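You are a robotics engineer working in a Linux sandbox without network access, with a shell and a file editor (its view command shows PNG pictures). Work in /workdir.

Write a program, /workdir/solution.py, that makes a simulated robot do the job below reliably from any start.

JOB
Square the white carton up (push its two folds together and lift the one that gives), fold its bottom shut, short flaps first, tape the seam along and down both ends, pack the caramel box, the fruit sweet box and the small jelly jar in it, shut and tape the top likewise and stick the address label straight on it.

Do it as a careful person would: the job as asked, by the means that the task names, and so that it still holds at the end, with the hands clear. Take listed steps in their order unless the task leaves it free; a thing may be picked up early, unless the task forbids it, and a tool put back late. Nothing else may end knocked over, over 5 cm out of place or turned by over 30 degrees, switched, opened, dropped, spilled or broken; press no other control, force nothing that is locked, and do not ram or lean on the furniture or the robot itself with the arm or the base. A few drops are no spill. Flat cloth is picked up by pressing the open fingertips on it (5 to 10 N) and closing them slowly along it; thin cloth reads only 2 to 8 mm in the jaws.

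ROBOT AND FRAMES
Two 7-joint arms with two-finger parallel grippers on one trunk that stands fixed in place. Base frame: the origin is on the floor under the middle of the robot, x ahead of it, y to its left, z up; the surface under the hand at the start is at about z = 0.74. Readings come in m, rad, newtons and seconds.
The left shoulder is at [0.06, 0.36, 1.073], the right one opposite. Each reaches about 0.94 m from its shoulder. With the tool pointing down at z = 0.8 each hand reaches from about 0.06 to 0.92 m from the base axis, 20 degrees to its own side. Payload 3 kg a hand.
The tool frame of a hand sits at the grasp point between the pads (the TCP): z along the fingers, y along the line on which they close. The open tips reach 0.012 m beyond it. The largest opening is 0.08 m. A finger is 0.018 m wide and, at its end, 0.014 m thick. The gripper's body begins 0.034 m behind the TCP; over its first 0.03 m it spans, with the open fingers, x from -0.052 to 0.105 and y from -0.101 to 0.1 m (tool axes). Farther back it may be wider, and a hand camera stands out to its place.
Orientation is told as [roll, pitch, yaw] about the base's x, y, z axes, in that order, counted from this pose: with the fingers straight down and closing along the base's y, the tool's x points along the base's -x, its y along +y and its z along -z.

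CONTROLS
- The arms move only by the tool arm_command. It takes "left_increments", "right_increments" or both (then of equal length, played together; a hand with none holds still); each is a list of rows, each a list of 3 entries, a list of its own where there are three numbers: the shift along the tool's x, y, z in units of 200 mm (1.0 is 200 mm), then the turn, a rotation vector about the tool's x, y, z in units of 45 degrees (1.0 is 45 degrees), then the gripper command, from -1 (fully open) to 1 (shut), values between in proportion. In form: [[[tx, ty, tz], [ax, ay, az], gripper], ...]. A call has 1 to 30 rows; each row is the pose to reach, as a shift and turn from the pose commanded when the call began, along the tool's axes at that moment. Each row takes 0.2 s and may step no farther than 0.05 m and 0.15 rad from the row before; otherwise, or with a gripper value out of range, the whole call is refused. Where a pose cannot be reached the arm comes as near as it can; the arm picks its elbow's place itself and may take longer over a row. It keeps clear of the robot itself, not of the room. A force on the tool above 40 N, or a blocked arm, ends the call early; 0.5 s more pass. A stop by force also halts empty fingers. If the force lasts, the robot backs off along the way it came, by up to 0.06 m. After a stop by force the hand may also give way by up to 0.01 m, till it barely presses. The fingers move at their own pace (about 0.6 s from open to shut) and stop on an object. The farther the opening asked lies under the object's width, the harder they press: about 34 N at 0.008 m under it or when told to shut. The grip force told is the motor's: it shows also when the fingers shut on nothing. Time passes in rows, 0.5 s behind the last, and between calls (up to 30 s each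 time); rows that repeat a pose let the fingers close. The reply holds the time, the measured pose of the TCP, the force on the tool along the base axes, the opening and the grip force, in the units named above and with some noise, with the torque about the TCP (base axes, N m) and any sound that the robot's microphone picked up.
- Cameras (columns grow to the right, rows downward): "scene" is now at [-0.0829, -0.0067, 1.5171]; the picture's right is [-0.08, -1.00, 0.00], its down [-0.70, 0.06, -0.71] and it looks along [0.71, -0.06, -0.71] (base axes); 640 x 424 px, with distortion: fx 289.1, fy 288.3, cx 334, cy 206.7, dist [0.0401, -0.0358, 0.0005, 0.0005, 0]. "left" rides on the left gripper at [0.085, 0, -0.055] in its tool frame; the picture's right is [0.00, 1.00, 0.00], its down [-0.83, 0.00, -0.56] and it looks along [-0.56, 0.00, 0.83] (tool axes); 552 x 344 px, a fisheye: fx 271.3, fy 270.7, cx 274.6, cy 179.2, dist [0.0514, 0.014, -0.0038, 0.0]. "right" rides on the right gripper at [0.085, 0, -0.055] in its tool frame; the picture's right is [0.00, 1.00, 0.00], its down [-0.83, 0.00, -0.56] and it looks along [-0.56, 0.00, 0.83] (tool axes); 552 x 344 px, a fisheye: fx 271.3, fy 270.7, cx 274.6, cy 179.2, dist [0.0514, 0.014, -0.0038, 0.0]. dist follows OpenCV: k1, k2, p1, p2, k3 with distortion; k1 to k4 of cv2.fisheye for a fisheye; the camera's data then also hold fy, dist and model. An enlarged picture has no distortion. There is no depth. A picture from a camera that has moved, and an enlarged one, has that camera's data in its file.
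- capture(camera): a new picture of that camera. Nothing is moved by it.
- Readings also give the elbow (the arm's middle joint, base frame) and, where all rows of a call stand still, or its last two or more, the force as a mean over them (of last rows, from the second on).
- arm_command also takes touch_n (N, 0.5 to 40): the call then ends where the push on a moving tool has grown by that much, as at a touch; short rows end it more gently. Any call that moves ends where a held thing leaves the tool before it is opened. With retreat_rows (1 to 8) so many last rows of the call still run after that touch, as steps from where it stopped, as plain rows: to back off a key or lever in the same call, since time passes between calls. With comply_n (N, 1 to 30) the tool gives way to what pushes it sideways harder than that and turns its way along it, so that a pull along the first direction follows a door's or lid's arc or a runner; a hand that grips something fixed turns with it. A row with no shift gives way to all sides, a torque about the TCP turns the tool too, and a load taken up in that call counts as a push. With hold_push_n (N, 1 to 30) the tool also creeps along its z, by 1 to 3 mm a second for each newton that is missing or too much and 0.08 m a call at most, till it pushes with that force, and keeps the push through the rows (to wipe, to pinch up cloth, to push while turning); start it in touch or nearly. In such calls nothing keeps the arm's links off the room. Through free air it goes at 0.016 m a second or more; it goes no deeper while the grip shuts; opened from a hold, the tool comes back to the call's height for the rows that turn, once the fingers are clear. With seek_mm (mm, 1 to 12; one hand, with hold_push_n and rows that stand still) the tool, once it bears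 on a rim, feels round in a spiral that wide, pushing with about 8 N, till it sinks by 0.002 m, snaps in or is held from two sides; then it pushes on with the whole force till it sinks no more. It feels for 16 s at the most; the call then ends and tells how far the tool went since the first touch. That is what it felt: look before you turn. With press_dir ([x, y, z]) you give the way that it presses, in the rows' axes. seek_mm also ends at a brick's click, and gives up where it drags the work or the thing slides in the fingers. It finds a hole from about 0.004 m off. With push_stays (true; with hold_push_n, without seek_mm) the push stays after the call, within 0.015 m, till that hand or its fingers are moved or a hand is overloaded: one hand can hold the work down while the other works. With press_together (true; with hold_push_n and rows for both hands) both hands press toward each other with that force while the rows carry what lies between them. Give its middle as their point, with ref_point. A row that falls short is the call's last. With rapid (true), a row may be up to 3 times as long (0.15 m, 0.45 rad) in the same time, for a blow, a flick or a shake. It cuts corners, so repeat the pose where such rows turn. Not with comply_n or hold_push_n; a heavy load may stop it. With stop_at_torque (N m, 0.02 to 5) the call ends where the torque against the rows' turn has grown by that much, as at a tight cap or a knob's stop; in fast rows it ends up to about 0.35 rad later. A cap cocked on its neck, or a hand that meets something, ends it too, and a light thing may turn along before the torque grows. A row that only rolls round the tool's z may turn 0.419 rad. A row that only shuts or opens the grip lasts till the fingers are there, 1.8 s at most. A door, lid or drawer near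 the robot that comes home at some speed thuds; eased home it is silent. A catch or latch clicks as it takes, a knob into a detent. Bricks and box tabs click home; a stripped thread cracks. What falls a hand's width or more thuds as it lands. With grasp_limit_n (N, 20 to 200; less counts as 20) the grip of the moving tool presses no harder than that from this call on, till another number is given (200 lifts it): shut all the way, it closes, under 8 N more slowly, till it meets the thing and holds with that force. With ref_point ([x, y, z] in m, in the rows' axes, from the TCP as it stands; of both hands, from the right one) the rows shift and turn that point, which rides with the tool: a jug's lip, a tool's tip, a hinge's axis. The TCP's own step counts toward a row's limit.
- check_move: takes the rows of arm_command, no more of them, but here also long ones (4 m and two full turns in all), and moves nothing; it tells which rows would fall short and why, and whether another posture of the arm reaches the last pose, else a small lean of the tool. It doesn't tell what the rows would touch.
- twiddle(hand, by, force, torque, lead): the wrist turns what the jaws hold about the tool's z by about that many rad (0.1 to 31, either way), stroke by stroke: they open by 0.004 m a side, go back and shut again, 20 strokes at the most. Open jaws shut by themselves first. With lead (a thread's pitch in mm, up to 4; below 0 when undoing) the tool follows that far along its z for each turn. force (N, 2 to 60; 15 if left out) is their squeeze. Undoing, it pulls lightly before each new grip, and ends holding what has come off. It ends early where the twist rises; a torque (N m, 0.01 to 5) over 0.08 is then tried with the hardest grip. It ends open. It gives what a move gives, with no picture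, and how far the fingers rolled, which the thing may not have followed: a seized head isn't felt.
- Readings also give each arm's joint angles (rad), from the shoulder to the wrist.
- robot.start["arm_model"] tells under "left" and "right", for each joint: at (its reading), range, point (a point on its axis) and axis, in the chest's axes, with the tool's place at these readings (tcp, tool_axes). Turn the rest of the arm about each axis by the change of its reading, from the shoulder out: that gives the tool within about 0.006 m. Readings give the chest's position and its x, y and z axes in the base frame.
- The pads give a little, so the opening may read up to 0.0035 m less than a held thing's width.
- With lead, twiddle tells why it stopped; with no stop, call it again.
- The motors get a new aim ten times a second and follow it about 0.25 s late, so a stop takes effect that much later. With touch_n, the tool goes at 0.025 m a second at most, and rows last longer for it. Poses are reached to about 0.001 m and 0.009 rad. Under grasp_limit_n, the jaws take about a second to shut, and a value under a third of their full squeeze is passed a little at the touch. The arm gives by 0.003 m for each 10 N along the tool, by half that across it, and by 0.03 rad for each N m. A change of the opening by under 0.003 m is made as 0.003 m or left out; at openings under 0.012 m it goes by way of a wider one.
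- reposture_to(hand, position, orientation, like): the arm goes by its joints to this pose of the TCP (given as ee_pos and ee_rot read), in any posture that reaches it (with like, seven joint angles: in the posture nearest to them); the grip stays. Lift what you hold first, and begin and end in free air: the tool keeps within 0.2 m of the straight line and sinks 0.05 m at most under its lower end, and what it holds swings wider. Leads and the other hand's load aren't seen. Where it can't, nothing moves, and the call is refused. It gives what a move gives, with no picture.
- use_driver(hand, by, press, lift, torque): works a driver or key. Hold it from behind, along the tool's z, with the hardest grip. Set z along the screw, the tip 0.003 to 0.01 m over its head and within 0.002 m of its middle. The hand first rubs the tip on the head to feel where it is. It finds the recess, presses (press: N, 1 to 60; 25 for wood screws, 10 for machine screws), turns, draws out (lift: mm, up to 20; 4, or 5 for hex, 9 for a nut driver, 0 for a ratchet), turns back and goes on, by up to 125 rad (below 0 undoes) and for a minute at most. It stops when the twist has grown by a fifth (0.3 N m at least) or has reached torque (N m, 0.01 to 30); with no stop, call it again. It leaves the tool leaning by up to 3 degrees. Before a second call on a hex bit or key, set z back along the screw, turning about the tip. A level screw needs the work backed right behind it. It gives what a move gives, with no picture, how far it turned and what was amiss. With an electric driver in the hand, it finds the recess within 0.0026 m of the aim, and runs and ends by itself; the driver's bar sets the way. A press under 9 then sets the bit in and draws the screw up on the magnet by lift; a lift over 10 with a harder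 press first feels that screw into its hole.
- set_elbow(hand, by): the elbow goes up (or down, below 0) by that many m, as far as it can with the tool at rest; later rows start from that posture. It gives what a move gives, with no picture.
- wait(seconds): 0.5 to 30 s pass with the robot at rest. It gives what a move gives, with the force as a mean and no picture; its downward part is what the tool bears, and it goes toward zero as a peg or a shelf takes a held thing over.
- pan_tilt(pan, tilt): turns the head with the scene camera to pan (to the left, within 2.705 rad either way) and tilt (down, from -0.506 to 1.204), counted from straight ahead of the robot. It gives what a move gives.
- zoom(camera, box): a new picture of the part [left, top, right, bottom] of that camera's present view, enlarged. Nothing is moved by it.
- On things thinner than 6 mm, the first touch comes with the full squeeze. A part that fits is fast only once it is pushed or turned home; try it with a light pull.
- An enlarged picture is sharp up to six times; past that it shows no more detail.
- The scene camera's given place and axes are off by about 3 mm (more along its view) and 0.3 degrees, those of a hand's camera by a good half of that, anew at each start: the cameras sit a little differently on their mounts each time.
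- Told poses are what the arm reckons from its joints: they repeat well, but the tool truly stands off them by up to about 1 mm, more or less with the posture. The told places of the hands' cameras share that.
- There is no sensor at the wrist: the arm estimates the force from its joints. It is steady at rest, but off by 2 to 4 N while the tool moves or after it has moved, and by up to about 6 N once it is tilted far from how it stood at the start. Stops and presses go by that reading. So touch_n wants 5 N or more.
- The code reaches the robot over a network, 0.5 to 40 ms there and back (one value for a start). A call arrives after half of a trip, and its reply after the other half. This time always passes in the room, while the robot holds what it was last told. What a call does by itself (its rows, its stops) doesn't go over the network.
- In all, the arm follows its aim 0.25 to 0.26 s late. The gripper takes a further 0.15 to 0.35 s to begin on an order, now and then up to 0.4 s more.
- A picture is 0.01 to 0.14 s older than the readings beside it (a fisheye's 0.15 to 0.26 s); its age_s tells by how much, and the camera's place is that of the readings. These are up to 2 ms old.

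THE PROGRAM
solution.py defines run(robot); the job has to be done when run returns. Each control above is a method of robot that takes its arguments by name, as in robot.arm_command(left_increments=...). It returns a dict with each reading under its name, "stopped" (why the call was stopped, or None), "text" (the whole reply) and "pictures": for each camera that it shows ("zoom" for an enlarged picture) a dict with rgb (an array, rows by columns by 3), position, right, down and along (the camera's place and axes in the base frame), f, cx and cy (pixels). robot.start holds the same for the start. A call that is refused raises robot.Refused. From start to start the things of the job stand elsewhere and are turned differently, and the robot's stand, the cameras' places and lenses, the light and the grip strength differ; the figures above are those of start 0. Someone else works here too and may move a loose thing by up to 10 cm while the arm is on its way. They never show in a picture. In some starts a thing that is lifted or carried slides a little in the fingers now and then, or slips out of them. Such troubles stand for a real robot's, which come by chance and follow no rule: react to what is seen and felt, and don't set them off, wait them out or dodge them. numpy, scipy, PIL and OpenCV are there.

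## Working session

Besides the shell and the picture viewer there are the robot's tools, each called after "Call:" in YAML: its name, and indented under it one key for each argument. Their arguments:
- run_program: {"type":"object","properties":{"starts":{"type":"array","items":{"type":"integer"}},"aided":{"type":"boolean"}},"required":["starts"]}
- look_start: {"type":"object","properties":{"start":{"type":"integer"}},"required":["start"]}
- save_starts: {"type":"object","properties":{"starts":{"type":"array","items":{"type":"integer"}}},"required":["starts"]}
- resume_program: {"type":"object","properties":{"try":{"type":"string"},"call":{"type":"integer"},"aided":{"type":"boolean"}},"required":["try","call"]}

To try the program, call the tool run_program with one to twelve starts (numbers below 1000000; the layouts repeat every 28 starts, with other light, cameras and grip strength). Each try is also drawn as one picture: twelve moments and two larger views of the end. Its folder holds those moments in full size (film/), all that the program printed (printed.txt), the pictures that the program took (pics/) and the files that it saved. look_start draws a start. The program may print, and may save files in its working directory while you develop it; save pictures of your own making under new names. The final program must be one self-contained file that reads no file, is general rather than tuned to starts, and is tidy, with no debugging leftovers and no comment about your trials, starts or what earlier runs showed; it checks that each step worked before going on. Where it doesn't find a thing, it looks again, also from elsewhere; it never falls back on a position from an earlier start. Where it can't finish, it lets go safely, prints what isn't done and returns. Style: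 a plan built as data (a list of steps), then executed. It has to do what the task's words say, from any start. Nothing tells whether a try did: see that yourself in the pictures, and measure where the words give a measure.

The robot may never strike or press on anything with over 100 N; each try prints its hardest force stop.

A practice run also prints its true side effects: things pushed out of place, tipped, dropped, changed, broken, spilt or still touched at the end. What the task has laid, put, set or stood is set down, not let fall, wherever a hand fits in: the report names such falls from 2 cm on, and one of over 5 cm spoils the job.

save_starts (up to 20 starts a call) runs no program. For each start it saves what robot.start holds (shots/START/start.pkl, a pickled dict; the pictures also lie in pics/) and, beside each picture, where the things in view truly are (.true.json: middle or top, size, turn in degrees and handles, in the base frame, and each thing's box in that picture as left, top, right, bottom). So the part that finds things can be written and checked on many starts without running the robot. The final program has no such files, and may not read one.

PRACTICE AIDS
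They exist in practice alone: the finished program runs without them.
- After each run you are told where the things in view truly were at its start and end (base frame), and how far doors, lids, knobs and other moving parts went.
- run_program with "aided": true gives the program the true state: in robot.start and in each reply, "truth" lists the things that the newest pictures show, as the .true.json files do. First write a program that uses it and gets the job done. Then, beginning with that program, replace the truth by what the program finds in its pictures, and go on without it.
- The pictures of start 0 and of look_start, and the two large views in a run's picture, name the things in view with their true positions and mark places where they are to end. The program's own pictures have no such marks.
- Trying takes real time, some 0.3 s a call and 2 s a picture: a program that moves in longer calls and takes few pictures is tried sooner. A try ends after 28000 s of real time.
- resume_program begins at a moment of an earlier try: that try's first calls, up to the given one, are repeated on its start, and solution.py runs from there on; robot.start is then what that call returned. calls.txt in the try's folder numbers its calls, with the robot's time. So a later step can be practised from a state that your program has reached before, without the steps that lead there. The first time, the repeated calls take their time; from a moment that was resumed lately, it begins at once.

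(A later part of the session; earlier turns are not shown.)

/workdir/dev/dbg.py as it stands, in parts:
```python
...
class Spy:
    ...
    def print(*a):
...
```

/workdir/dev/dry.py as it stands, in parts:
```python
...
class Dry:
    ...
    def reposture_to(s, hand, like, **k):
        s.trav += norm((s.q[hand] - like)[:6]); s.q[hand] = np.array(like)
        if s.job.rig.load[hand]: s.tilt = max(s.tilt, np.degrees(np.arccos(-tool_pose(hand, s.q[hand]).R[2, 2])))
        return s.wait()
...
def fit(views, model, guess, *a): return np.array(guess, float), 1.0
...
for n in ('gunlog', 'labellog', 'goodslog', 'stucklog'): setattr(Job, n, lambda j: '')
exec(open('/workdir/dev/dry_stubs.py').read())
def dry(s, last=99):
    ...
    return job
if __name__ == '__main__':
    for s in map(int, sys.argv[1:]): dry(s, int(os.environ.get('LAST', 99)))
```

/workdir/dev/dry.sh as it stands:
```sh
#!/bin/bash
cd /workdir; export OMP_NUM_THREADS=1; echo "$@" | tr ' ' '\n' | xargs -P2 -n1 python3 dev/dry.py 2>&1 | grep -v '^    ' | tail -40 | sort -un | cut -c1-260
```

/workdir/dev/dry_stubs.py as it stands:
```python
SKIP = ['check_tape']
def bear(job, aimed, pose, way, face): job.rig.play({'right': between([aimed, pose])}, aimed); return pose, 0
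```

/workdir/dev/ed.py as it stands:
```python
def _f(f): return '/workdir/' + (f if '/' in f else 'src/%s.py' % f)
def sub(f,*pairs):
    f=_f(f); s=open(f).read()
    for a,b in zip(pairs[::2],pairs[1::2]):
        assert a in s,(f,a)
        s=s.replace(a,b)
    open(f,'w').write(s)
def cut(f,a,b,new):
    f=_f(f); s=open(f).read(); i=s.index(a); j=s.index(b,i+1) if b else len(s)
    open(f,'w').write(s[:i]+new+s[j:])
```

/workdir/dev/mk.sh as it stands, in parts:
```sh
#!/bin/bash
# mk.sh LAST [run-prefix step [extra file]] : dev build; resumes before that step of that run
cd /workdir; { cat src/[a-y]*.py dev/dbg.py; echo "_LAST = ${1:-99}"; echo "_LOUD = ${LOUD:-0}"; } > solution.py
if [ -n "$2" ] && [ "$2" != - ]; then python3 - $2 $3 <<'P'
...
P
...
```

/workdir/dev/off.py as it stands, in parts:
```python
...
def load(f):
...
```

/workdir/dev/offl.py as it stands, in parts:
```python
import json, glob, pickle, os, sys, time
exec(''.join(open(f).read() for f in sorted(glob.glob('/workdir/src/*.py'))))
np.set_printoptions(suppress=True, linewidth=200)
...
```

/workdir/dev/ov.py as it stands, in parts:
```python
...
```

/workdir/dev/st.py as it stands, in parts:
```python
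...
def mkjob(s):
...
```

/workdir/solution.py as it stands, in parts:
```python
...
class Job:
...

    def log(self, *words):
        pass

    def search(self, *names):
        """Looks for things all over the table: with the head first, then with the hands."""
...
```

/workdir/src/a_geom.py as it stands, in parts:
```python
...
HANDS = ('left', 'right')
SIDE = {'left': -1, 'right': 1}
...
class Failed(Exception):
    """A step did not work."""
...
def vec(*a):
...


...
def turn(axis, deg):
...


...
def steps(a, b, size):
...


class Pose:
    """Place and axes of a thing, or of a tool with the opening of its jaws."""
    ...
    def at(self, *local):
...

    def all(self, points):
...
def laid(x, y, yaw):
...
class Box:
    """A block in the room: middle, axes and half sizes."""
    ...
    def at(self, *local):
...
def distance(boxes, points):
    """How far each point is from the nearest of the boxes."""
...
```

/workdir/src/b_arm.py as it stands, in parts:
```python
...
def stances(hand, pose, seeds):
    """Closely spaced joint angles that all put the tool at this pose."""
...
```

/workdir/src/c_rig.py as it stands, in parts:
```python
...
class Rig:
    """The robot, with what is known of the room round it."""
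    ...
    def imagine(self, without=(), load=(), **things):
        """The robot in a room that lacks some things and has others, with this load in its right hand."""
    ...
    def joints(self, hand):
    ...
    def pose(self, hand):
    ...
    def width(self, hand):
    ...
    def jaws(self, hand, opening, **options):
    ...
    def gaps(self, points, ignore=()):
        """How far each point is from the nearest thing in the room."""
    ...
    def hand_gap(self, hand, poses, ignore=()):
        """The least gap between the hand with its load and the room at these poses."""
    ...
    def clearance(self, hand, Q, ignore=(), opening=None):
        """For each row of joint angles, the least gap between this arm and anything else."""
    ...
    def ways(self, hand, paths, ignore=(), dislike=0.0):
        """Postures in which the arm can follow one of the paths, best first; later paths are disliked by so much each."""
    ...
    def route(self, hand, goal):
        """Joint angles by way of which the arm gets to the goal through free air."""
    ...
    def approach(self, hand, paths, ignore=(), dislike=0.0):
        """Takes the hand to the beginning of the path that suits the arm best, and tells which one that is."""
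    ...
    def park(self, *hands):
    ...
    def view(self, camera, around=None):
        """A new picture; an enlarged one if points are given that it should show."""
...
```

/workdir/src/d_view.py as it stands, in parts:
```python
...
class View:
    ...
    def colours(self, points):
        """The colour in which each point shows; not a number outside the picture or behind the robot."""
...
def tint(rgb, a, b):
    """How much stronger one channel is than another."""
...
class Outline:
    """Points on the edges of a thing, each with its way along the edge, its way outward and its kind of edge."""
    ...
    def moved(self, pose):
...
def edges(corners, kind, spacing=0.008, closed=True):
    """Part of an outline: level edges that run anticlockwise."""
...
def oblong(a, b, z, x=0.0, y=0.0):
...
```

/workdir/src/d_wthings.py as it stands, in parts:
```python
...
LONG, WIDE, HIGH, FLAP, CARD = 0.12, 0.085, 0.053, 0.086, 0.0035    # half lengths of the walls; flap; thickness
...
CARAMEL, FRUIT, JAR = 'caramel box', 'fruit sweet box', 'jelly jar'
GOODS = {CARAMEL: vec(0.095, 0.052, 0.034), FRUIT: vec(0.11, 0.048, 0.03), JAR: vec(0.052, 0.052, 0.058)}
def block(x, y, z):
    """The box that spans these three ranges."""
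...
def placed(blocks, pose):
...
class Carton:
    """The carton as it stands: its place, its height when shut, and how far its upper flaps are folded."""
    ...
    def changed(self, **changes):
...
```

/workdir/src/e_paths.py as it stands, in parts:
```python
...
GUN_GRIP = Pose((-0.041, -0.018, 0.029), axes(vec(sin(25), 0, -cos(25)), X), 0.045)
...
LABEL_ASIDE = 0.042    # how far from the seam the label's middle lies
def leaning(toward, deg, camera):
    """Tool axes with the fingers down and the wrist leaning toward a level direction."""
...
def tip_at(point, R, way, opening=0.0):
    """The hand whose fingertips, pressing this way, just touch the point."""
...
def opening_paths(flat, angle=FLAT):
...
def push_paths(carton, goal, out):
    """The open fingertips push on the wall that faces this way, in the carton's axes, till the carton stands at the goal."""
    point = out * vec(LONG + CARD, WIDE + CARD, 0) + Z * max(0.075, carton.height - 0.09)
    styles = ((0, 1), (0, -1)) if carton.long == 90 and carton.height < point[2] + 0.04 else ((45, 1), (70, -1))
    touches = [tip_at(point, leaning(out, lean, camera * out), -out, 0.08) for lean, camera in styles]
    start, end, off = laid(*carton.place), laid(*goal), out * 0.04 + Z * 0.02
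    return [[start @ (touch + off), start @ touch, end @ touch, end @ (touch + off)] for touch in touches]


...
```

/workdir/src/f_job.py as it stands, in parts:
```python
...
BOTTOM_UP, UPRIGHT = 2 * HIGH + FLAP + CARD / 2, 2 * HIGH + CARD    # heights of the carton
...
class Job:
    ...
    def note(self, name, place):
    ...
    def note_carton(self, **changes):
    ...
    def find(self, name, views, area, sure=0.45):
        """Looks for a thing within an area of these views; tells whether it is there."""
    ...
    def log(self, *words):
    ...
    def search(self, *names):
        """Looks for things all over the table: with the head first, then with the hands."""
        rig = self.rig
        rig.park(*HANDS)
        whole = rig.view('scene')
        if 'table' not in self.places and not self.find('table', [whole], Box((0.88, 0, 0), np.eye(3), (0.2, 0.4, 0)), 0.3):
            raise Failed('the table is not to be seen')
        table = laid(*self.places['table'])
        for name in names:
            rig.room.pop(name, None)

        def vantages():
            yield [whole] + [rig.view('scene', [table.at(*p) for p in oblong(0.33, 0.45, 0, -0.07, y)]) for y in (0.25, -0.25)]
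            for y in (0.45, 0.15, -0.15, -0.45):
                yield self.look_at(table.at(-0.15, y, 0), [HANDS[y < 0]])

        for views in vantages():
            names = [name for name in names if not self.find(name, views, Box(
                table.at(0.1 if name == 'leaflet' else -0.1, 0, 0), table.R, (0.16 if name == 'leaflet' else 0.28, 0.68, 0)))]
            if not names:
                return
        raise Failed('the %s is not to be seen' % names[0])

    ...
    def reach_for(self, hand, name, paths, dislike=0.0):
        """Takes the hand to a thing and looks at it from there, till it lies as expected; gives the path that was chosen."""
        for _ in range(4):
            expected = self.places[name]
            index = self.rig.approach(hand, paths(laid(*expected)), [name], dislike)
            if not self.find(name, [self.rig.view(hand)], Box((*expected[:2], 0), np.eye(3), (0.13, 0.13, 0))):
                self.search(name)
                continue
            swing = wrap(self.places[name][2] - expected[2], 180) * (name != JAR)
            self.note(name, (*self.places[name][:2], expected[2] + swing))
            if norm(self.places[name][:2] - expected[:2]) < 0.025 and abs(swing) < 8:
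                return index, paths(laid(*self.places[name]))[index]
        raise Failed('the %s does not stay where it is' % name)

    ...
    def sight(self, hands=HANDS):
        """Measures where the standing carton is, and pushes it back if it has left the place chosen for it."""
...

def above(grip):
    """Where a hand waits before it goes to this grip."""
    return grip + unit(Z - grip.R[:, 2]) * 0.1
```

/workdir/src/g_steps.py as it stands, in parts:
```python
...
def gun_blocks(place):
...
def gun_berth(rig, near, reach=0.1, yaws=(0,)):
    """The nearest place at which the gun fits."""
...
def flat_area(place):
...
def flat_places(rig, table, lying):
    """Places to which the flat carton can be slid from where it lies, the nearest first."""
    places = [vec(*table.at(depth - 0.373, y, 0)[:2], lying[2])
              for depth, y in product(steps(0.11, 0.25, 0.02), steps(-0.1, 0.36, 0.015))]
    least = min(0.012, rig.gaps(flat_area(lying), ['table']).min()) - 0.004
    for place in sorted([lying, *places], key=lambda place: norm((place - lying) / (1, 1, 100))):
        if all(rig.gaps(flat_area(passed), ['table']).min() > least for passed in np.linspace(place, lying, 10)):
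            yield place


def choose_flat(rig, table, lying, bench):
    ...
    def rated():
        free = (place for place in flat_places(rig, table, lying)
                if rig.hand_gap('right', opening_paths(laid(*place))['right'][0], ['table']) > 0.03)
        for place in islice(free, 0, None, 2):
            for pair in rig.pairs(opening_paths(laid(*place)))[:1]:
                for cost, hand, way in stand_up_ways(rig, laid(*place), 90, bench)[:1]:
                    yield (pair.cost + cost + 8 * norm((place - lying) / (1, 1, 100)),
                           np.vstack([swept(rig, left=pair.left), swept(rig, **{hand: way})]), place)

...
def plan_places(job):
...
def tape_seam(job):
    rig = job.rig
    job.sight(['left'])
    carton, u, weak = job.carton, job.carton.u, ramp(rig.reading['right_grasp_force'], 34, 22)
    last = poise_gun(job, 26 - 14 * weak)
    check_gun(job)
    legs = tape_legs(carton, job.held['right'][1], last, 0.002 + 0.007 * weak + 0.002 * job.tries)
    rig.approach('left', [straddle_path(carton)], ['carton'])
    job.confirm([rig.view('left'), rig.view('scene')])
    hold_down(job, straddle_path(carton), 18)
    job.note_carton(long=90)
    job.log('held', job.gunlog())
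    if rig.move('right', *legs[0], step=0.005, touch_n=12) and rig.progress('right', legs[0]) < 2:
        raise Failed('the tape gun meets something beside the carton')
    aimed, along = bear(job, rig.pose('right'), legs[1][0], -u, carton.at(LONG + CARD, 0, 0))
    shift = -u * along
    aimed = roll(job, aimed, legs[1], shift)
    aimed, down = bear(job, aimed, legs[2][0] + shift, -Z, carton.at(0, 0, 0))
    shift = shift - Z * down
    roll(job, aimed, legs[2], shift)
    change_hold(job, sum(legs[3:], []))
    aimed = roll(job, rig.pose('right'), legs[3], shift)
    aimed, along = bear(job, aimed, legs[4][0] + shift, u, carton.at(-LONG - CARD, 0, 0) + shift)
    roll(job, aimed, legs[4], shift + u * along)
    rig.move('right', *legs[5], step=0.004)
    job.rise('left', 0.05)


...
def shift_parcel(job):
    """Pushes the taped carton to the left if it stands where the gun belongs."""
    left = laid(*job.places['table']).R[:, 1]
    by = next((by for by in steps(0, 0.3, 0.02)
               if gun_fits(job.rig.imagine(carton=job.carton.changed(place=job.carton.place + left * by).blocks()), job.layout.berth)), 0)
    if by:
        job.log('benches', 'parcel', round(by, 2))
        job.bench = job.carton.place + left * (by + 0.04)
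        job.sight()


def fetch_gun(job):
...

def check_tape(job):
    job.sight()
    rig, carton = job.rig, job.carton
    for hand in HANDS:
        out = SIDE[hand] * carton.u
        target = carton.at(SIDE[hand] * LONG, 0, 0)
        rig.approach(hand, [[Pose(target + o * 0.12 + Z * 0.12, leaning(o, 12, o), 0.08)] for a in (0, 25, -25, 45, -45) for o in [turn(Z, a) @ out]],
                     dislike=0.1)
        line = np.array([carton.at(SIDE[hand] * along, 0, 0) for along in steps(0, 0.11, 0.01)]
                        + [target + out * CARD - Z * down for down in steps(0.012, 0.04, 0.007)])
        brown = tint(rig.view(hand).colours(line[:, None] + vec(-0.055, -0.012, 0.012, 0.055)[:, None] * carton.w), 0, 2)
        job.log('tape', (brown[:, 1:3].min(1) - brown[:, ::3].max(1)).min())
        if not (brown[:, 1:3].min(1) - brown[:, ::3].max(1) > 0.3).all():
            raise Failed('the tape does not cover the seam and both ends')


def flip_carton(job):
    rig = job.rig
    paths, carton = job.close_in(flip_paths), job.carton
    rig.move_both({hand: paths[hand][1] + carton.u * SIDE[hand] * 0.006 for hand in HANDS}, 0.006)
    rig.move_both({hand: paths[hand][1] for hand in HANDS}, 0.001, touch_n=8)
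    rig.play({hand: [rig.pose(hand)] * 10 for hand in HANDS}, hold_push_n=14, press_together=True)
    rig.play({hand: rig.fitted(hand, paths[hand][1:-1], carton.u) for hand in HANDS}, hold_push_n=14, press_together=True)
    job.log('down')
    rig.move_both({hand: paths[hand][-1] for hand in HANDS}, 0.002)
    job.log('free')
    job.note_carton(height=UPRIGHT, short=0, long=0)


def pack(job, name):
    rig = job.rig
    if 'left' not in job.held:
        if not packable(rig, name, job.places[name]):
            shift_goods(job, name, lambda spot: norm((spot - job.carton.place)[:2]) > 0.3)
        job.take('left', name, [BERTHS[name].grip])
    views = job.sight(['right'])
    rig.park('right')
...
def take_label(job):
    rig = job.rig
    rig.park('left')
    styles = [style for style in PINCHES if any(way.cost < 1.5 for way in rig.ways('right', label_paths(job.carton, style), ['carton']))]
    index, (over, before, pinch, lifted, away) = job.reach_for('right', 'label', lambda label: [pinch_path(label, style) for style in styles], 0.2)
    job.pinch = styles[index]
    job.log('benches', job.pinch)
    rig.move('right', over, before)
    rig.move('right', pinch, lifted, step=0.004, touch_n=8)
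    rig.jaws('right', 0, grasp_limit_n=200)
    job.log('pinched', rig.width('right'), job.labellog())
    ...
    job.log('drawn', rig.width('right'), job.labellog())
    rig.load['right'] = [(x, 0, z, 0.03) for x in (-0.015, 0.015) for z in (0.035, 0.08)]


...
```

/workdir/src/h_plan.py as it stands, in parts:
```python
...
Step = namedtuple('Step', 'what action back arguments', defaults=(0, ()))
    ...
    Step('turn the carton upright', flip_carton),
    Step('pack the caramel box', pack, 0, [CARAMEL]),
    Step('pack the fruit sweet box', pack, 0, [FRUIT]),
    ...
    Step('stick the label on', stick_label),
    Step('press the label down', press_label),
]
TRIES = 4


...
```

View /workdir/view/m.png

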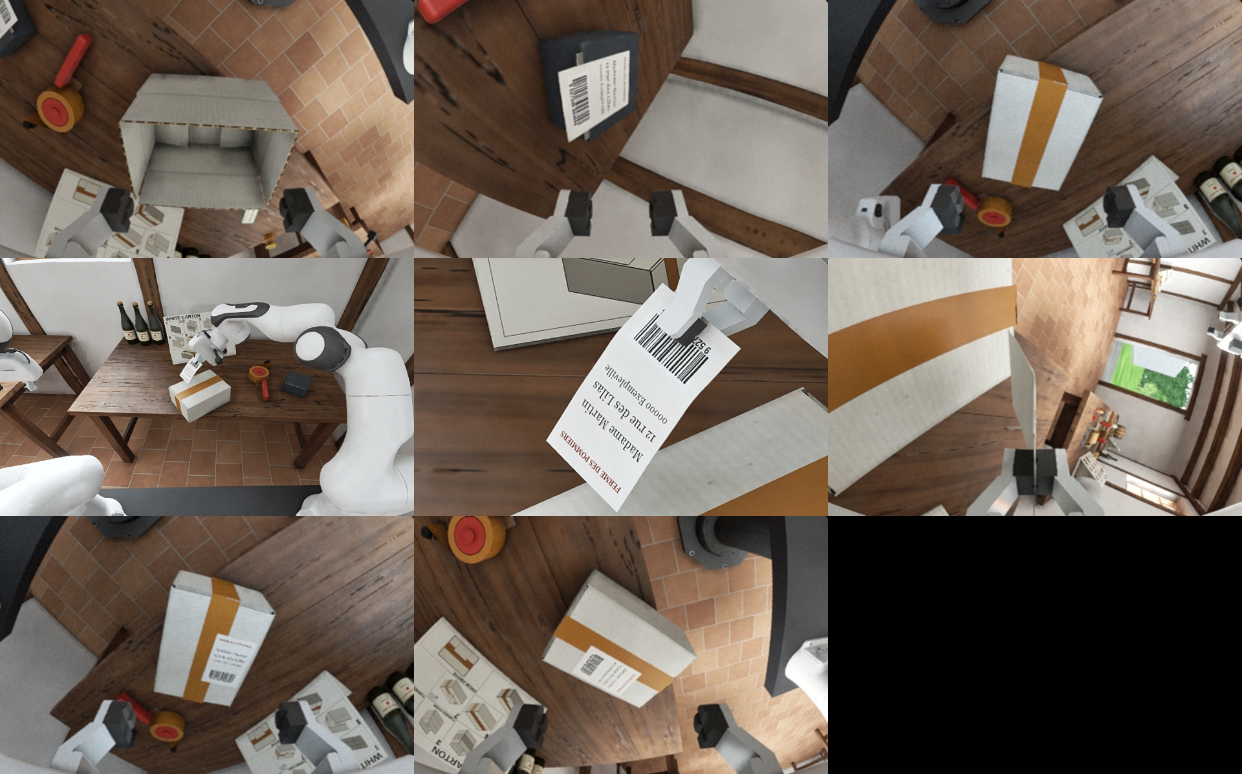

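```bash
cd /workdir && for f in $(grep -l " label \[" runs/06*/log.txt); do echo "$(dirname $f | cut -c6-) $(grep -E ' (pinched|drawn|over|label) ' $f | grep -v -E '==|find' | sed 's/ F \[.*//; s/#[0-9]* //; s/array//; s/np.float64//' | tr '\n' '|')"; done; grep -h "SLIP" runs/06[89]*/log.txt | cut -c1-110 | head -40
```

```text
062_start10 
062_start15 
062_start19 
062_start2 
062_start4 
062_start7 pinched 0.0004 [-23. 22. 36.] yaw -27 tilt 1|drawn 0.0004 [-26. -9. 41.] yaw -26 tilt 47|over 0 [-27. -10. 43.] yaw -26 tilt 47|label [(([-1., 41., -1.]), (-1.8), 1)]|
063_start10 
063_start15 
063_start19 
063_start2 
063_start23 
063_start4 
064_start10 
064_start15 
064_start19 
064_start2 
064_start23 
064_start4 
065_start10 
065_start15 
065_start23 
068_start10 
068_start15 
068_start19 pinched 0.0004 [-20. 21. 36.] yaw -25 tilt 0|drawn 0.0004 [-23. -9. 42.] yaw -25 tilt 47|over 0 [-24. -7. 43.] yaw -25 tilt 46|label [(([ 2., 42., -1.]), (0.3), 1)]|
068_start2 
068_start23 
068_start4 pinched 0.0005 [-25. 21. 35.] yaw -25 tilt 0|drawn 0.0005 [-27. -9. 40.] yaw -25 tilt 47|over 0 [-28. -11. 41.] yaw -25 tilt 51|label [(([ 4., 40., 0.]), (-0.3), 1)]|
069_start1 pinched 0.0003 [-20. 22. 38.] yaw -25 tilt 0|drawn 0.0003 [-23. -9. 43.] yaw -25 tilt 47|over 0 [-24. -6. 45.] yaw -25 tilt 44|label [(([ 3., 44., 0.]), (0.4), 1)]|
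069_start10 pinched 0.0004 [-2. 22. 42.] yaw 0 tilt 0|drawn 0.0004 [-1. -9. 48.] yaw -0 tilt 47|over 1 [-1. -8. 49.] yaw 1 tilt 45|label [(([-2., 44., -1.]), (0.3), 1)]|
069_start11 pinched 0.0003 [-22. 23. 40.] yaw -26 tilt 0|drawn 0.0003 [-24. -8. 45.] yaw -26 tilt 47|over 0 [-24. -8. 45.] yaw -25 tilt 46|label [(([ 1., 43., -1.]), (-1.0), 1)]|
069_start12 
069_start15 pinched 0.0004 [-2. 21. 42.] yaw -1 tilt 1|drawn 0.0004 [-2. -9. 47.] yaw -1 tilt 47|over 1 [ -4. -10. 48.] yaw -0 tilt 48|label [(([-0., 45., 0.]), (-0.1), 0)]|
069_start2 pinched 0.0004 [-21. 21. 36.] yaw -25 tilt 0|drawn 0.0004 [-25. -10. 41.] yaw -26 tilt 47|over 0 [-25. -8. 41.] yaw -26 tilt 45|label [(([-1., 41., 0.]), (-1.0), 0)]|
069_start20 pinched 0.0004 [-3. 21. 43.] yaw -0 tilt 0|drawn 0.0004 [-2. -9. 48.] yaw -0 tilt 47|over 1 [-6. -9. 48.] yaw -1 tilt 47|label [(([ 2., 46., -1.]), (-0.4), 1)]|
069_start23 
069_start5 
069_start9 
  !SLIP #488 red tape gun [ 37. -17.  16.] [108.  -0.  47.] 120.0 89
  !SLIP #497 red tape gun [108.  -0.  47.] [ 93. -14.  42.] 120.0 90
  !SLIP #499 red tape gun [ 93. -14.  42.] [ 87. -17.  39.] 120.0 90
  !SLIP #509 red tape gun [ 87. -17.  39.] [ 80. -17.  49.] -180.0 32
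  !SLIP #564 red tape gun [ 80. -17.  49.] [ 91. -18.   1.] 172.0 67
  !SLIP #573 red tape gun [ 91. -18.   1.] [ 90. -26.   0.] 178.0 66
  !SLIP #576 red tape gun [ 90. -26.   0.] [ 88. -33.  -1.] -176.0 66
  !SLIP #582 red tape gun [ 88. -33.  -1.] [ 94. -18.   5.] 157.0 71
  !SLIP #586 red tape gun [ 94. -18.   5.] [ 74. -17.  63.] 180.0 39
  !SLIP #593 red tape gun [ 74. -17.  63.] [ 84. -17.  50.] -6.0 2
  !SLIP #333 caramel box [-9. -1. 15.] [-9.  2. 13.] 34.0 15
  !SLIP #392 small jelly jar [ 7. -0. 24.] [ 7.  2. 26.] -168.0 5
  !SLIP #367 caramel box [-9.  0. 15.] [-14.  -0.   9.] -143.0 30
  !SLIP #370 caramel box [-14.  -0.   9.] [-11.   2.  12.] -142.0 28
  !SLIP #395 fruit sweet box [-0.  1. 13.] [ 0. -3. 19.] 32.0 0
  !SLIP #418 small jelly jar [ 8.  1. 22.] [11.  2. 26.] 71.0 5
  !SLIP #215 red tape gun [ 37. -17.  19.] [ 40. -13.  17.] -59.0 91
  !SLIP #244 red tape gun [ 40. -13.  17.] [ 39. -19.  20.] 118.0 92
  !SLIP #249 red tape gun [ 39. -19.  20.] [ 38. -25.  19.] 124.0 90
  !SLIP #257 red tape gun [ 38. -25.  19.] [ 44. -17.  20.] 122.0 90
  !SLIP #296 red tape gun [ 44. -17.  20.] [ 42. -23.  22.] 119.0 91
  !SLIP #300 red tape gun [ 42. -23.  22.] [ 41. -30.  20.] 127.0 90
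  !SLIP #302 red tape gun [ 41. -30.  20.] [ 50. -18.  22.] 124.0 89
  !SLIP #34 caramel box [-8.  5. 39.] [ 4.  3. 35.] 136.0 5
  !SLIP #238 red tape gun [ 35. -17.  16.] [ 38. -15.  17.] -55.0 89
  !SLIP #514 red tape gun [ 36. -17.  16.] [ 37. -14.  17.] -56.0 90
  !SLIP #515 red tape gun [ 37. -14.  17.] [ 37. -18.  17.] 37.0 104
  !SLIP #551 red tape gun [ 35. -17.  19.] [ 37. -17.  16.] 1.0 0
  !SLIP #361 fruit sweet box [ 6.  0. 13.] [ 6. -3. 18.] 34.0 3
  !SLIP #385 small jelly jar [ 7. -1. 22.] [ 7.  1. 27.] -42.0 5
  !SLIP #321 fruit sweet box [ 5.  1. 13.] [ 6. -1. 15.] -144.0 20
  !SLIP #346 small jelly jar [ 7.  1. 23.] [ 8.  1. 26.] -47.0 6
  !SLIP #328 fruit sweet box [ 9.  1. 14.] [10. -1. 18.] 31.0 11
  !SLIP #353 small jelly jar [ 9.  1. 21.] [11.  1. 25.] 163.0 4
  !SLIP #457 red tape gun [ 35. -17.  17.] [  3. -72. 140.] -73.0 0
  !SLIP #458 red tape gun [  3. -72. 140.] [-344. -136.   70.] -73.0 0
  !SLIP #100 red tape gun [ 38. -18.  17.] [24. -4. 65.] 15.0 0
  !SLIP #304 fruit sweet box [ 7.  0. 13.] [ 6. -1. 17.] 109.0 16
  !SLIP #317 fruit sweet box [ 6. -1. 17.] [ 6. -2. 22.] 33.0 7
  !SLIP #331 small jelly jar [ 7. -0. 23.] [ 9. -1. 27.] -152.0 3
```

```bash
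cd /workdir && cat > /tmp/e.py <<'E'
exec(open('/workdir/dev/ed.py').read())
cut('g_steps',"def check_tape(job):","def flip_carton(job):",'''def taped(view, carton, line):
    """Whether brown tape shows at each of these points of the seam."""
    brown = tint(view.colours(np.array(line)[:, None] + vec(-0.055, -0.012, 0.012, 0.055)[:, None] * carton.w), 0, 2)
    return brown[:, 1:3].min(1) - brown[:, ::3].max(1) > 0.3


def check_tape(job):
    job.sight()
    rig, carton = job.rig, job.carton
    for hand in HANDS:
        out = SIDE[hand] * carton.u
        end = carton.pose.p + out * LONG
        rig.approach(hand, [[Pose(end + o * 0.12 + Z * 0.12, leaning(o, 12, o), 0.08)] for a in (0, 25, -25, 45, -45) for o in [turn(Z, a) @ out]],
                     dislike=0.1)
        line = [end - out * along for along in steps(0.01, LONG, 0.01)] + [end + out * CARD - Z * down for down in steps(0.012, 0.04, 0.007)]
        if not taped(rig.view(hand), carton, line).all():
            raise Failed('the tape does not cover the seam and both ends')


''')
sub('g_steps',"""    job.note_carton(height=UPRIGHT, short=0, long=0)
""","""    job.note_carton(height=UPRIGHT, short=0, long=0)


def check_upright(job):
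    views = job.sight()
    shut = job.carton.changed(height=BOTTOM_UP)
    if taped(views[0], shut, [shut.at(along, 0, 0) for along in steps(-0.1, 0.1, 0.02)]).mean() > 0.7:
        job.note_carton(height=BOTTOM_UP, short=90, long=90)
        raise Failed('the carton still stands bottom up')
""",
"    rig.view('left')\n    job.log('out'","    job.log('out', rig.view('left') and ''",
"""    rig.view('scene')
    rig.view('scene', [rig.pose('right').at(0, 0, 0.05) + vec(*p) for p in oblong(0.1, 0.1, 0)])
    rig.view('right')
""","",
"""    rig.load['right'] = [(x, 0, z, 0.03)""","""    if rig.width('right') < 0.0003 and job.find('label', [rig.view('right')], around(job.places['label'], 0.02), 0.6):
        raise Failed('the label is still on its feeder')
    rig.load['right'] = [(x, 0, z, 0.03)""",
"""    job.sight()
    job.log('label', job.stucklog())
""",'''

def check_label(job):
    """Looks for the label's edges where it lies on the tape."""
    views, top = job.sight(), job.carton.pose
    outline = Outline(edges([(-0.057, -0.022, 0), (-0.057, -0.038, 0), (0.057, -0.038, 0), (0.057, -0.022, 0)], white_edge, 0.005, False))
    (_, _, askew), share = fit(views, lambda x, y, yaw: outline.moved(top @ Pose((x, y, 0), turn(Z, yaw))),
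                               (0, LABEL_ASIDE, 0), vec(0.01, 0.01, 5), 0.014)
    job.log('label', job.stucklog(), askew, share)
    if share < 0.5 or abs(askew) > 6:
        raise Failed('the label does not lie straight on the top')


def stand_clear(job):
    job.rig.park(*HANDS)
''')
sub('f_job',"Box((*expected[:2], 0), np.eye(3), (0.13, 0.13, 0))","around(expected, 0.13)",
"def above(grip):",'''def around(place, reach):
    return Box((*place[:2], 0), np.eye(3), (reach, reach, 0))


def above(grip):''')
sub('h_plan',"    Step('pack the caramel box'","    Step('check that it stands upright', check_upright, 1),\n    Step('pack the caramel box'",
"    Step('press the label down', press_label),\n","    Step('press the label down', press_label),\n    Step('check the label', check_label, 3),\n    Step('take the hands away', stand_clear),\n")
sub('g_steps',"""def flip_carton(job):
    rig = job.rig
""","""def flip_carton(job):
    if job.carton.height == UPRIGHT:
        return
    rig = job.rig
""")
sub('dev/dry_stubs.py',"SKIP = ['check_tape']","SKIP = []\ndef taped(view, carton, line): return np.array([len(line) > 12])")
E
python3 /tmp/e.py; time dev/dry.sh $(seq 28 51)
```

```text
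Still running in the background as job /tmp/bash_jobs.1000/fcda2cd0b236 (pid 12119).
```

```bash
cat /tmp/bash_jobs.1000/fcda2cd0b236/stdout | sed 's/(choose wh //'
```

```text
/workdir/dev/dry.py:16: RuntimeWarning: invalid value encountered in arccos
28 18s) C F 12 2.0 12 1.7 #434 136rad 77deg 46s
29 19s) J C F 22 2.0 22 1.6 #504 162rad 68deg 50s
30 26s) J C F 12 2.0 12 2.4 #509 160rad 68deg 58s
31 21s) J C F 22 2.0 22 1.6 #495 156rad 68deg 50s
32 44s) J C 12 2.0 12 2.1 #465 153rad 78deg 68s
33 FAILED choose where to work: there is no place where both arms can work on the carton [] #4 2rad 0deg 20s
34 18s) J C F 12 2.0 12 1.8 #420 136rad 68deg 43s
35 27s) J C F 22 2.0 22 1.6 #449 142rad 70deg 56s
36 22s) J C F 12 2.0 19 1.6 #443 145rad 68deg 48s
37 20s) J C F 22 1.9 22 1.7 #464 151rad 77deg 48s
38 21s) J C 19 2.0 12 1.9 #432 137rad 68deg 51s
39 23s) C 22 2.0 22 1.6 #453 151rad 69deg 51s
40 33s) J C 12 1.8 12 2.2 FAILED fetch the tape gun: the right arm finds no way there ['carry_gun', 'put', 'approach'] #432 140rad 69deg 61s
41 24s) C F 28 1.9 22 1.5 #432 138rad 68deg 50s
42 21s) J C F 12 2.0 12 1.8 #452 144rad 68deg 51s
43 16s) J C F 22 2.0 22 2.0 #457 151rad 71deg 42s
44 18s) C 12 2.0 12 1.6 #406 141rad 76deg 43s
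45 J C F 22 2.0 22 2.0 #451 150rad 79deg 40s
46 33s) J C F 12 2.0 12 2.0 #498 160rad 69deg 60s
47 31s) J C F 22 1.9 22 1.6 #484 153rad 69deg 57s
48 18s) J F 12 2.1 12 2.0 #411 141rad 76deg 42s
49 24s) C F 22 2.0 22 1.9 #496 160rad 70deg 54s
50 17s) J C F 12 2.0 12 1.8 #450 146rad 68deg 45s
51 20s) J C F 28 2.0 22 1.5 #446 140rad 106deg 45s
```

```bash
cd /workdir && sed -i 's/np.arccos(-tool_pose(hand, s.q\[hand\]).R\[2, 2\])/np.arccos(-0.9999 * tool_pose(hand, s.q[hand]).R[2, 2])/' dev/dry.py && cat > dev/why.py <<'E'
exec(open('/workdir/dev/st.py').read())
s=int(sys.argv[1]); job=mkjob(s%28)
if s>=28:
    g = np.random.default_rng(s)
    for n, p in list(job.places.items()): job.note(n, p + g.normal(0, 1, 3) * (0.004, 0.004, 0.7))
print(*[(k[:6],v.round(3).tolist()) for k,v in job.places.items()])
job.log=lambda *a: print(*a)
_p=Rig.pairs; cnt=[0]
def pairs(s,paths,ig=()):
    r=_p(s,paths,ig); cnt.append(round(r[0].cost,1) if r else [len(s.ways(h,paths[h],['arm',*ig])) for h in HANDS]); return r
Rig.pairs=pairs
_r=rehearse
def rehearse(rig,place):
    cnt.clear(); c=_r(rig,place); print(place.round(3),'tape gun' in rig.room,' '.join(map(str,cnt))); cnt.clear(); return c
try: plan_places(job)
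except Failed as e: print(e, *cnt[:12], len(cnt))
E
export OMP_NUM_THREADS=1; python3 dev/why.py 33 & python3 dev/why.py 40 > /tmp/o40; wait; cat /tmp/o40
```

```text
('table', [0.877, 0.267, 13.395]) ('flat c', [0.616, 0.281, -59.299]) ('leafle', [0.906, 0.375, -2.981]) ('tape g', [0.755, -0.048, 12.523]) ('label', [0.733, -0.23, 15.185]) ('fruit ', [0.63, 0.543, -103.882]) ('carame', [0.51, 0.518, 113.664]) ('jelly ', [0.749, 0.62, 153.384])
[  0.645   0.083 -57.   ] False [61, 0]
[  0.651   0.059 -57.   ] False [55, 0]
[  0.645   0.083 -53.   ] False 2.3 1.5 0.5 0.6 0.9 0.8 0.7 0.6 2.2 1.3 0.6 0.5
[  0.651   0.059 -53.   ] False [59, 0]
[  0.645   0.083 -61.   ] False [119, 0]
[  0.651   0.059 -61.   ] False [94, 0]
[  0.639   0.108 -57.   ] False 1.5 1.9 0.6 0.7 0.4 0.8 0.7 0.6 2.1 1.1 0.7 0.4
benches 11.6 inf
there is no place where both arms can work on the carton [78, 0] [79, 0] [80, 0] [80, 0] [77, 0] [82, 0] [76, 0] [78, 0] [84, 0] [82, 0] [78, 0] [74, 0] 34
('table', [0.85, 0.241, 11.629]) ('flat c', [0.656, 0.287, -78.718]) ('leafle', [0.952, 0.329, 12.206]) ('tape g', [0.76, -0.067, 12.101]) ('label', [0.682, -0.221, 11.345]) ('fruit ', [0.601, 0.635, -84.145]) ('carame', [0.475, 0.517, 18.973]) ('jelly ', [0.768, 0.536, -61.969])
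[  0.613   0.064 -57.   ] False [88, 0]
[  0.618   0.04  -57.   ] False [61, 0]
[  0.613   0.064 -53.   ] False [55, 0]
[  0.618   0.04  -53.   ] False [37, 0]
[  0.633   0.069 -57.   ] False [56, 0]
[  0.608   0.089 -57.   ] False [58, 0]
[  0.613   0.064 -61.   ] False [84, 0]
[  0.618   0.04  -61.   ] False [42, 0]
[  0.638   0.044 -57.   ] False [67, 0]
[  0.633   0.069 -53.   ] False 1.7 1.8 0.6 0.6 0.4 0.8 0.7 0.6 2.1 1.2 0.6 0.5
[  0.608   0.089 -53.   ] False 1.9 1.9 0.6 0.6 0.4 0.8 0.7 0.6 2.0 1.1 0.6 0.4
benches 11.6 2.9
places [-0.01  0.08  0.  ] [-0.04 -0.02  0.  ] [  0.63   0.07 -53.  ] [-0.01  0.06] [ 0.15 -0.24  0.  ]
```

```bash
cd /workdir && cat > /tmp/t4.py <<'E'
exec(open('/workdir/dev/st.py').read())
s=33; job=mkjob(s%28)
g = np.random.default_rng(s)
for n, p in list(job.places.items()): job.note(n, p + g.normal(0, 1, 3) * (0.004, 0.004, 0.7))
table, lying, home = laid(*job.places['table']), job.places['flat carton'], job.places['tape gun']
rig = job.rig.imagine([*GOODS, 'flat carton', 'tape gun'])
berth=gun_berth(rig,home); bench=vec(0.639,0.108,-57)
work = (placed([block((-0.2, 0.28), (-0.11, 0.11), (0, 0.3))], laid(*bench)) + placed([block((-0.3, 0.3), (-0.05, 0.5), (0, 0.02))], laid(*home)))
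parking = gun_berth(rig.imagine(work=work), berth, 0.4, (0, 40, -40, 80))
wg=lambda place: rig.imagine(**{'tape gun': gun_blocks(place)})
clear = next((place for place in flat_places(wg(home), table, lying) if distance(gun_blocks(berth), flat_area(place)).min() > 0.025), lying)
print(berth,parking,clear)
r=wg(parking)
for dy in (0,-15):
  for depth in steps(0.09,0.21,0.02):
    row=''
    for y in steps(-0.16,0.16,0.02):
        place=vec(*table.at(depth-0.373,y,0)[:2],lying[2]+dy); P=opening_paths(laid(*place))['right']
        row+=('#' if r.gaps(flat_area(place),['table']).min()<0.008 else 'h' if r.hand_gap('right',P[0],['table'])<0.03 else 'O' if r.ways('right',P,['arm']) else 'g' if rig.ways('right',P,['arm']) else '.')
    print(dy,round(depth,2),row)
E
OMP_NUM_THREADS=1 python3 /tmp/t4.py
```

```text
[ 0.7551 -0.0183 12.5233] [ 0.9451 -0.2583 12.5233] [  0.6062   0.3437 -59.2988]
0 0.09 #####hhhhhOOO....
0 0.11 #####hhhhh.......
0 0.13 ######hhhh.......
0 0.15 ######hhhh...####
0 0.17 ######hhhh#######
0 0.19 ######h##########
0 0.21 #################
-15 0.09 ####hhhhhhOOOO...
-15 0.11 ####hhhhhhOOO....
-15 0.13 ####hhhhhhO......
-15 0.15 ####hhhhhhh......
-15 0.17 ####hhhhhhh......
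-15 0.19 #####hhhhhh......
-15 0.21 #####hhhhh.......
```

```bash
cd /workdir && cat > /tmp/e.py <<'E'
exec(open('/workdir/dev/ed.py').read())
sub('g_steps',"""    places = [vec(*table.at(depth - 0.373, y, 0)[:2], lying[2])
              for depth, y in product(steps(0.11, 0.25, 0.02), steps(-0.1, 0.36, 0.015))]
""","""    places = [vec(*table.at(depth - 0.373, y, 0)[:2], lying[2] + swing)
              for depth, y, swing in product(steps(0.105, 0.245, 0.02), steps(-0.1, 0.36, 0.015), (0, -10, -20))]
""",
"['right'][0], ['table']) > 0.03)","['right'][0], ['table']) > 0.025)")
E
python3 /tmp/e.py; cat > /tmp/t4.py <<'E'
import sys; sys.argv=['x']
exec(open('/workdir/dev/dry.py').read().replace("if __name__","if 0 and __name__"))
job=dry(40); rig=job.rig
goal=laid(*job.layout.berth)@GUN_GRIP.jaws(0); P=[[above(goal),goal+Z*0.012]]
print(job.carton.place,len(rig.ways('right',P)),{n:round(rig.hand_gap('right',P[0],[m for m in rig.room if m!=n]),3) for n in rig.room})
for w in rig.ways('right',P)[:12:2]: print(round(w.cost,2), rig.clearance('right',w.track).round(3), rig.route('right',w.track[0]) is not None)
print(rig.clearance('right',rig.joints('right')[None]))
E
export OMP_NUM_THREADS=1; TAGS="places benches pushed" python3 /tmp/t4.py & TAGS="places benches pushed" python3 dev/dry.py 33; wait
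```

```text
40 11.6 2.8 [-0.02 0.08 0 ] [-0.07 -0.02 0 ] [0.63 0.07 -53 ] [-0.01 0.06] [0.15 -0.24 0 ] (choose wh 38s) J C parcel 0.14 right [0.0616 0.0464 0 ] FAILED fetch the tape gun: the right arm finds no way there ['carry_gun', 'put', 'approach'] #431 139rad 69deg 65s
[  0.6943   0.1149 -53.    ] 0 {'table': np.float64(0.007), 'stand': np.float64(0.417), 'leaflet': np.float64(0.155), 'label': np.float64(0.015), 'carton': np.float64(-0.031)}
[0.0374]
33 11.9 2.6 [-0.01 0.06 0 ] [-0.01 -0.04 0 ] [0.64 0.11 -57 ] [0 0.03] [0.19 -0.24 0 ] (choose wh 50s) C F parcel 0.1 right [0.0394 0.0256 0 ] right [-0.0718 0.1106 -0 ] (-1, 30) #498 163rad 76deg 79s
```

```bash
cd /workdir && cat > /tmp/t4.py <<'E'
exec(open('/workdir/dev/st.py').read())
s=40; job=mkjob(s%28); rig=job.rig
g = np.random.default_rng(s)
for n, p in list(job.places.items()): job.note(n, p + g.normal(0, 1, 3) * (0.004, 0.004, 0.7))
for n in (JAR,CARAMEL,'flat carton'): del rig.room[n]
job.note('tape gun',(0.9,-0.247,12))
job.carton=c=Carton((0.6943,0.1149,-53),UPRIGHT,90,90); job.note_carton()
for d in (0.16,0.12,0.08):
  goal=vec(*(c.pose.p-c.u*d)[:2],-53)
  for P in push_paths(c,goal,X):
    print(d,{n:round(float(rig.hand_gap('right',P,[m for m in rig.room if m!=n])),3) for n in rig.room}, [len(rig.ways(h,[P],['arm','carton','pushed'])) for h in HANDS],[len(stances(h,P[k],rig.seeds)) for h in HANDS for k in (0,2)])
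E
python3 /tmp/t4.py
```

```text
0.16 {'table': 0.074, 'stand': 0.43, 'leaflet': 0.163, 'tape gun': 0.125, 'label': 0.087, 'fruit sweet box': 0.401, 'carton': -0.013} [0, 0] [0, 44, 0, 47]
0.16 {'table': 0.074, 'stand': 0.43, 'leaflet': 0.163, 'tape gun': 0.162, 'label': 0.087, 'fruit sweet box': 0.372, 'carton': -0.013} [0, 0] [0, 57, 0, 40]
0.12 {'table': 0.074, 'stand': 0.453, 'leaflet': 0.163, 'tape gun': 0.125, 'label': 0.087, 'fruit sweet box': 0.438, 'carton': -0.013} [0, 0] [0, 39, 0, 45]
0.12 {'table': 0.074, 'stand': 0.453, 'leaflet': 0.163, 'tape gun': 0.162, 'label': 0.087, 'fruit sweet box': 0.405, 'carton': -0.013} [0, 0] [0, 54, 0, 41]
0.08 {'table': 0.074, 'stand': 0.476, 'leaflet': 0.163, 'tape gun': 0.125, 'label': 0.087, 'fruit sweet box': 0.475, 'carton': -0.013} [0, 0] [0, 21, 0, 46]
0.08 {'table': 0.074, 'stand': 0.476, 'leaflet': 0.163, 'tape gun': 0.162, 'label': 0.087, 'fruit sweet box': 0.438, 'carton': -0.013} [0, 0] [0, 51, 0, 40]
```

```bash
cd /workdir && cat > /tmp/e.py <<'E'
exec(open('/workdir/dev/ed.py').read())
cut('e_paths',"    styles = ((0, 1), (0, -1)) if","    start, end, off","""    styles = [(45, 1, 0), (70, -1, 0), (40, 1, 35), (40, 1, -35)]
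    if carton.long == 90 and carton.height < point[2] + 0.04:
        styles[:2] = (0, 1, 0), (0, -1, 0)
    touches = [tip_at(point, turn(out, roll) @ leaning(out, lean, camera * out), -out, 0.08) for lean, camera, roll in styles]
""")
E
python3 /tmp/e.py; python3 /tmp/t4.py | sed 's/{.*}//'
```

```text
0.16  [0, 0] [0, 44, 0, 47]
0.16  [0, 0] [0, 57, 0, 40]
0.16  [0, 26] [0, 40, 32, 40]
0.16  [0, 0] [0, 0, 0, 0]
0.12  [0, 0] [0, 39, 0, 45]
0.12  [0, 0] [0, 54, 0, 41]
0.12  [0, 31] [0, 42, 32, 43]
0.12  [0, 0] [0, 0, 0, 0]
0.08  [0, 0] [0, 21, 0, 46]
0.08  [0, 0] [0, 51, 0, 40]
0.08  [0, 31] [0, 0, 32, 43]
0.08  [0, 0] [0, 0, 0, 0]
```

```bash
cd /workdir && cat > dev/final.sh <<'E'
#!/bin/bash
# final build: src without the dev log lines
cd /workdir; python3 - <<'P'
import glob,re
s=''.join(open(f).read() for f in sorted(glob.glob('src/*.py')))
s=s.replace("    def log(self, *words):\n        pass\n\n","")
s=re.sub(r"(?m)^ *(job|self)\.log\(.*\n","",s)
open('solution.py','w').write(s)
P
python3 -m py_compile solution.py && wc solution.py; grep -n "log(" solution.py | grep -v np.log
E
chmod +x dev/final.sh; dev/final.sh; dev/mk.sh 99
```

```text
 2060 12729 98566 solution.py
```

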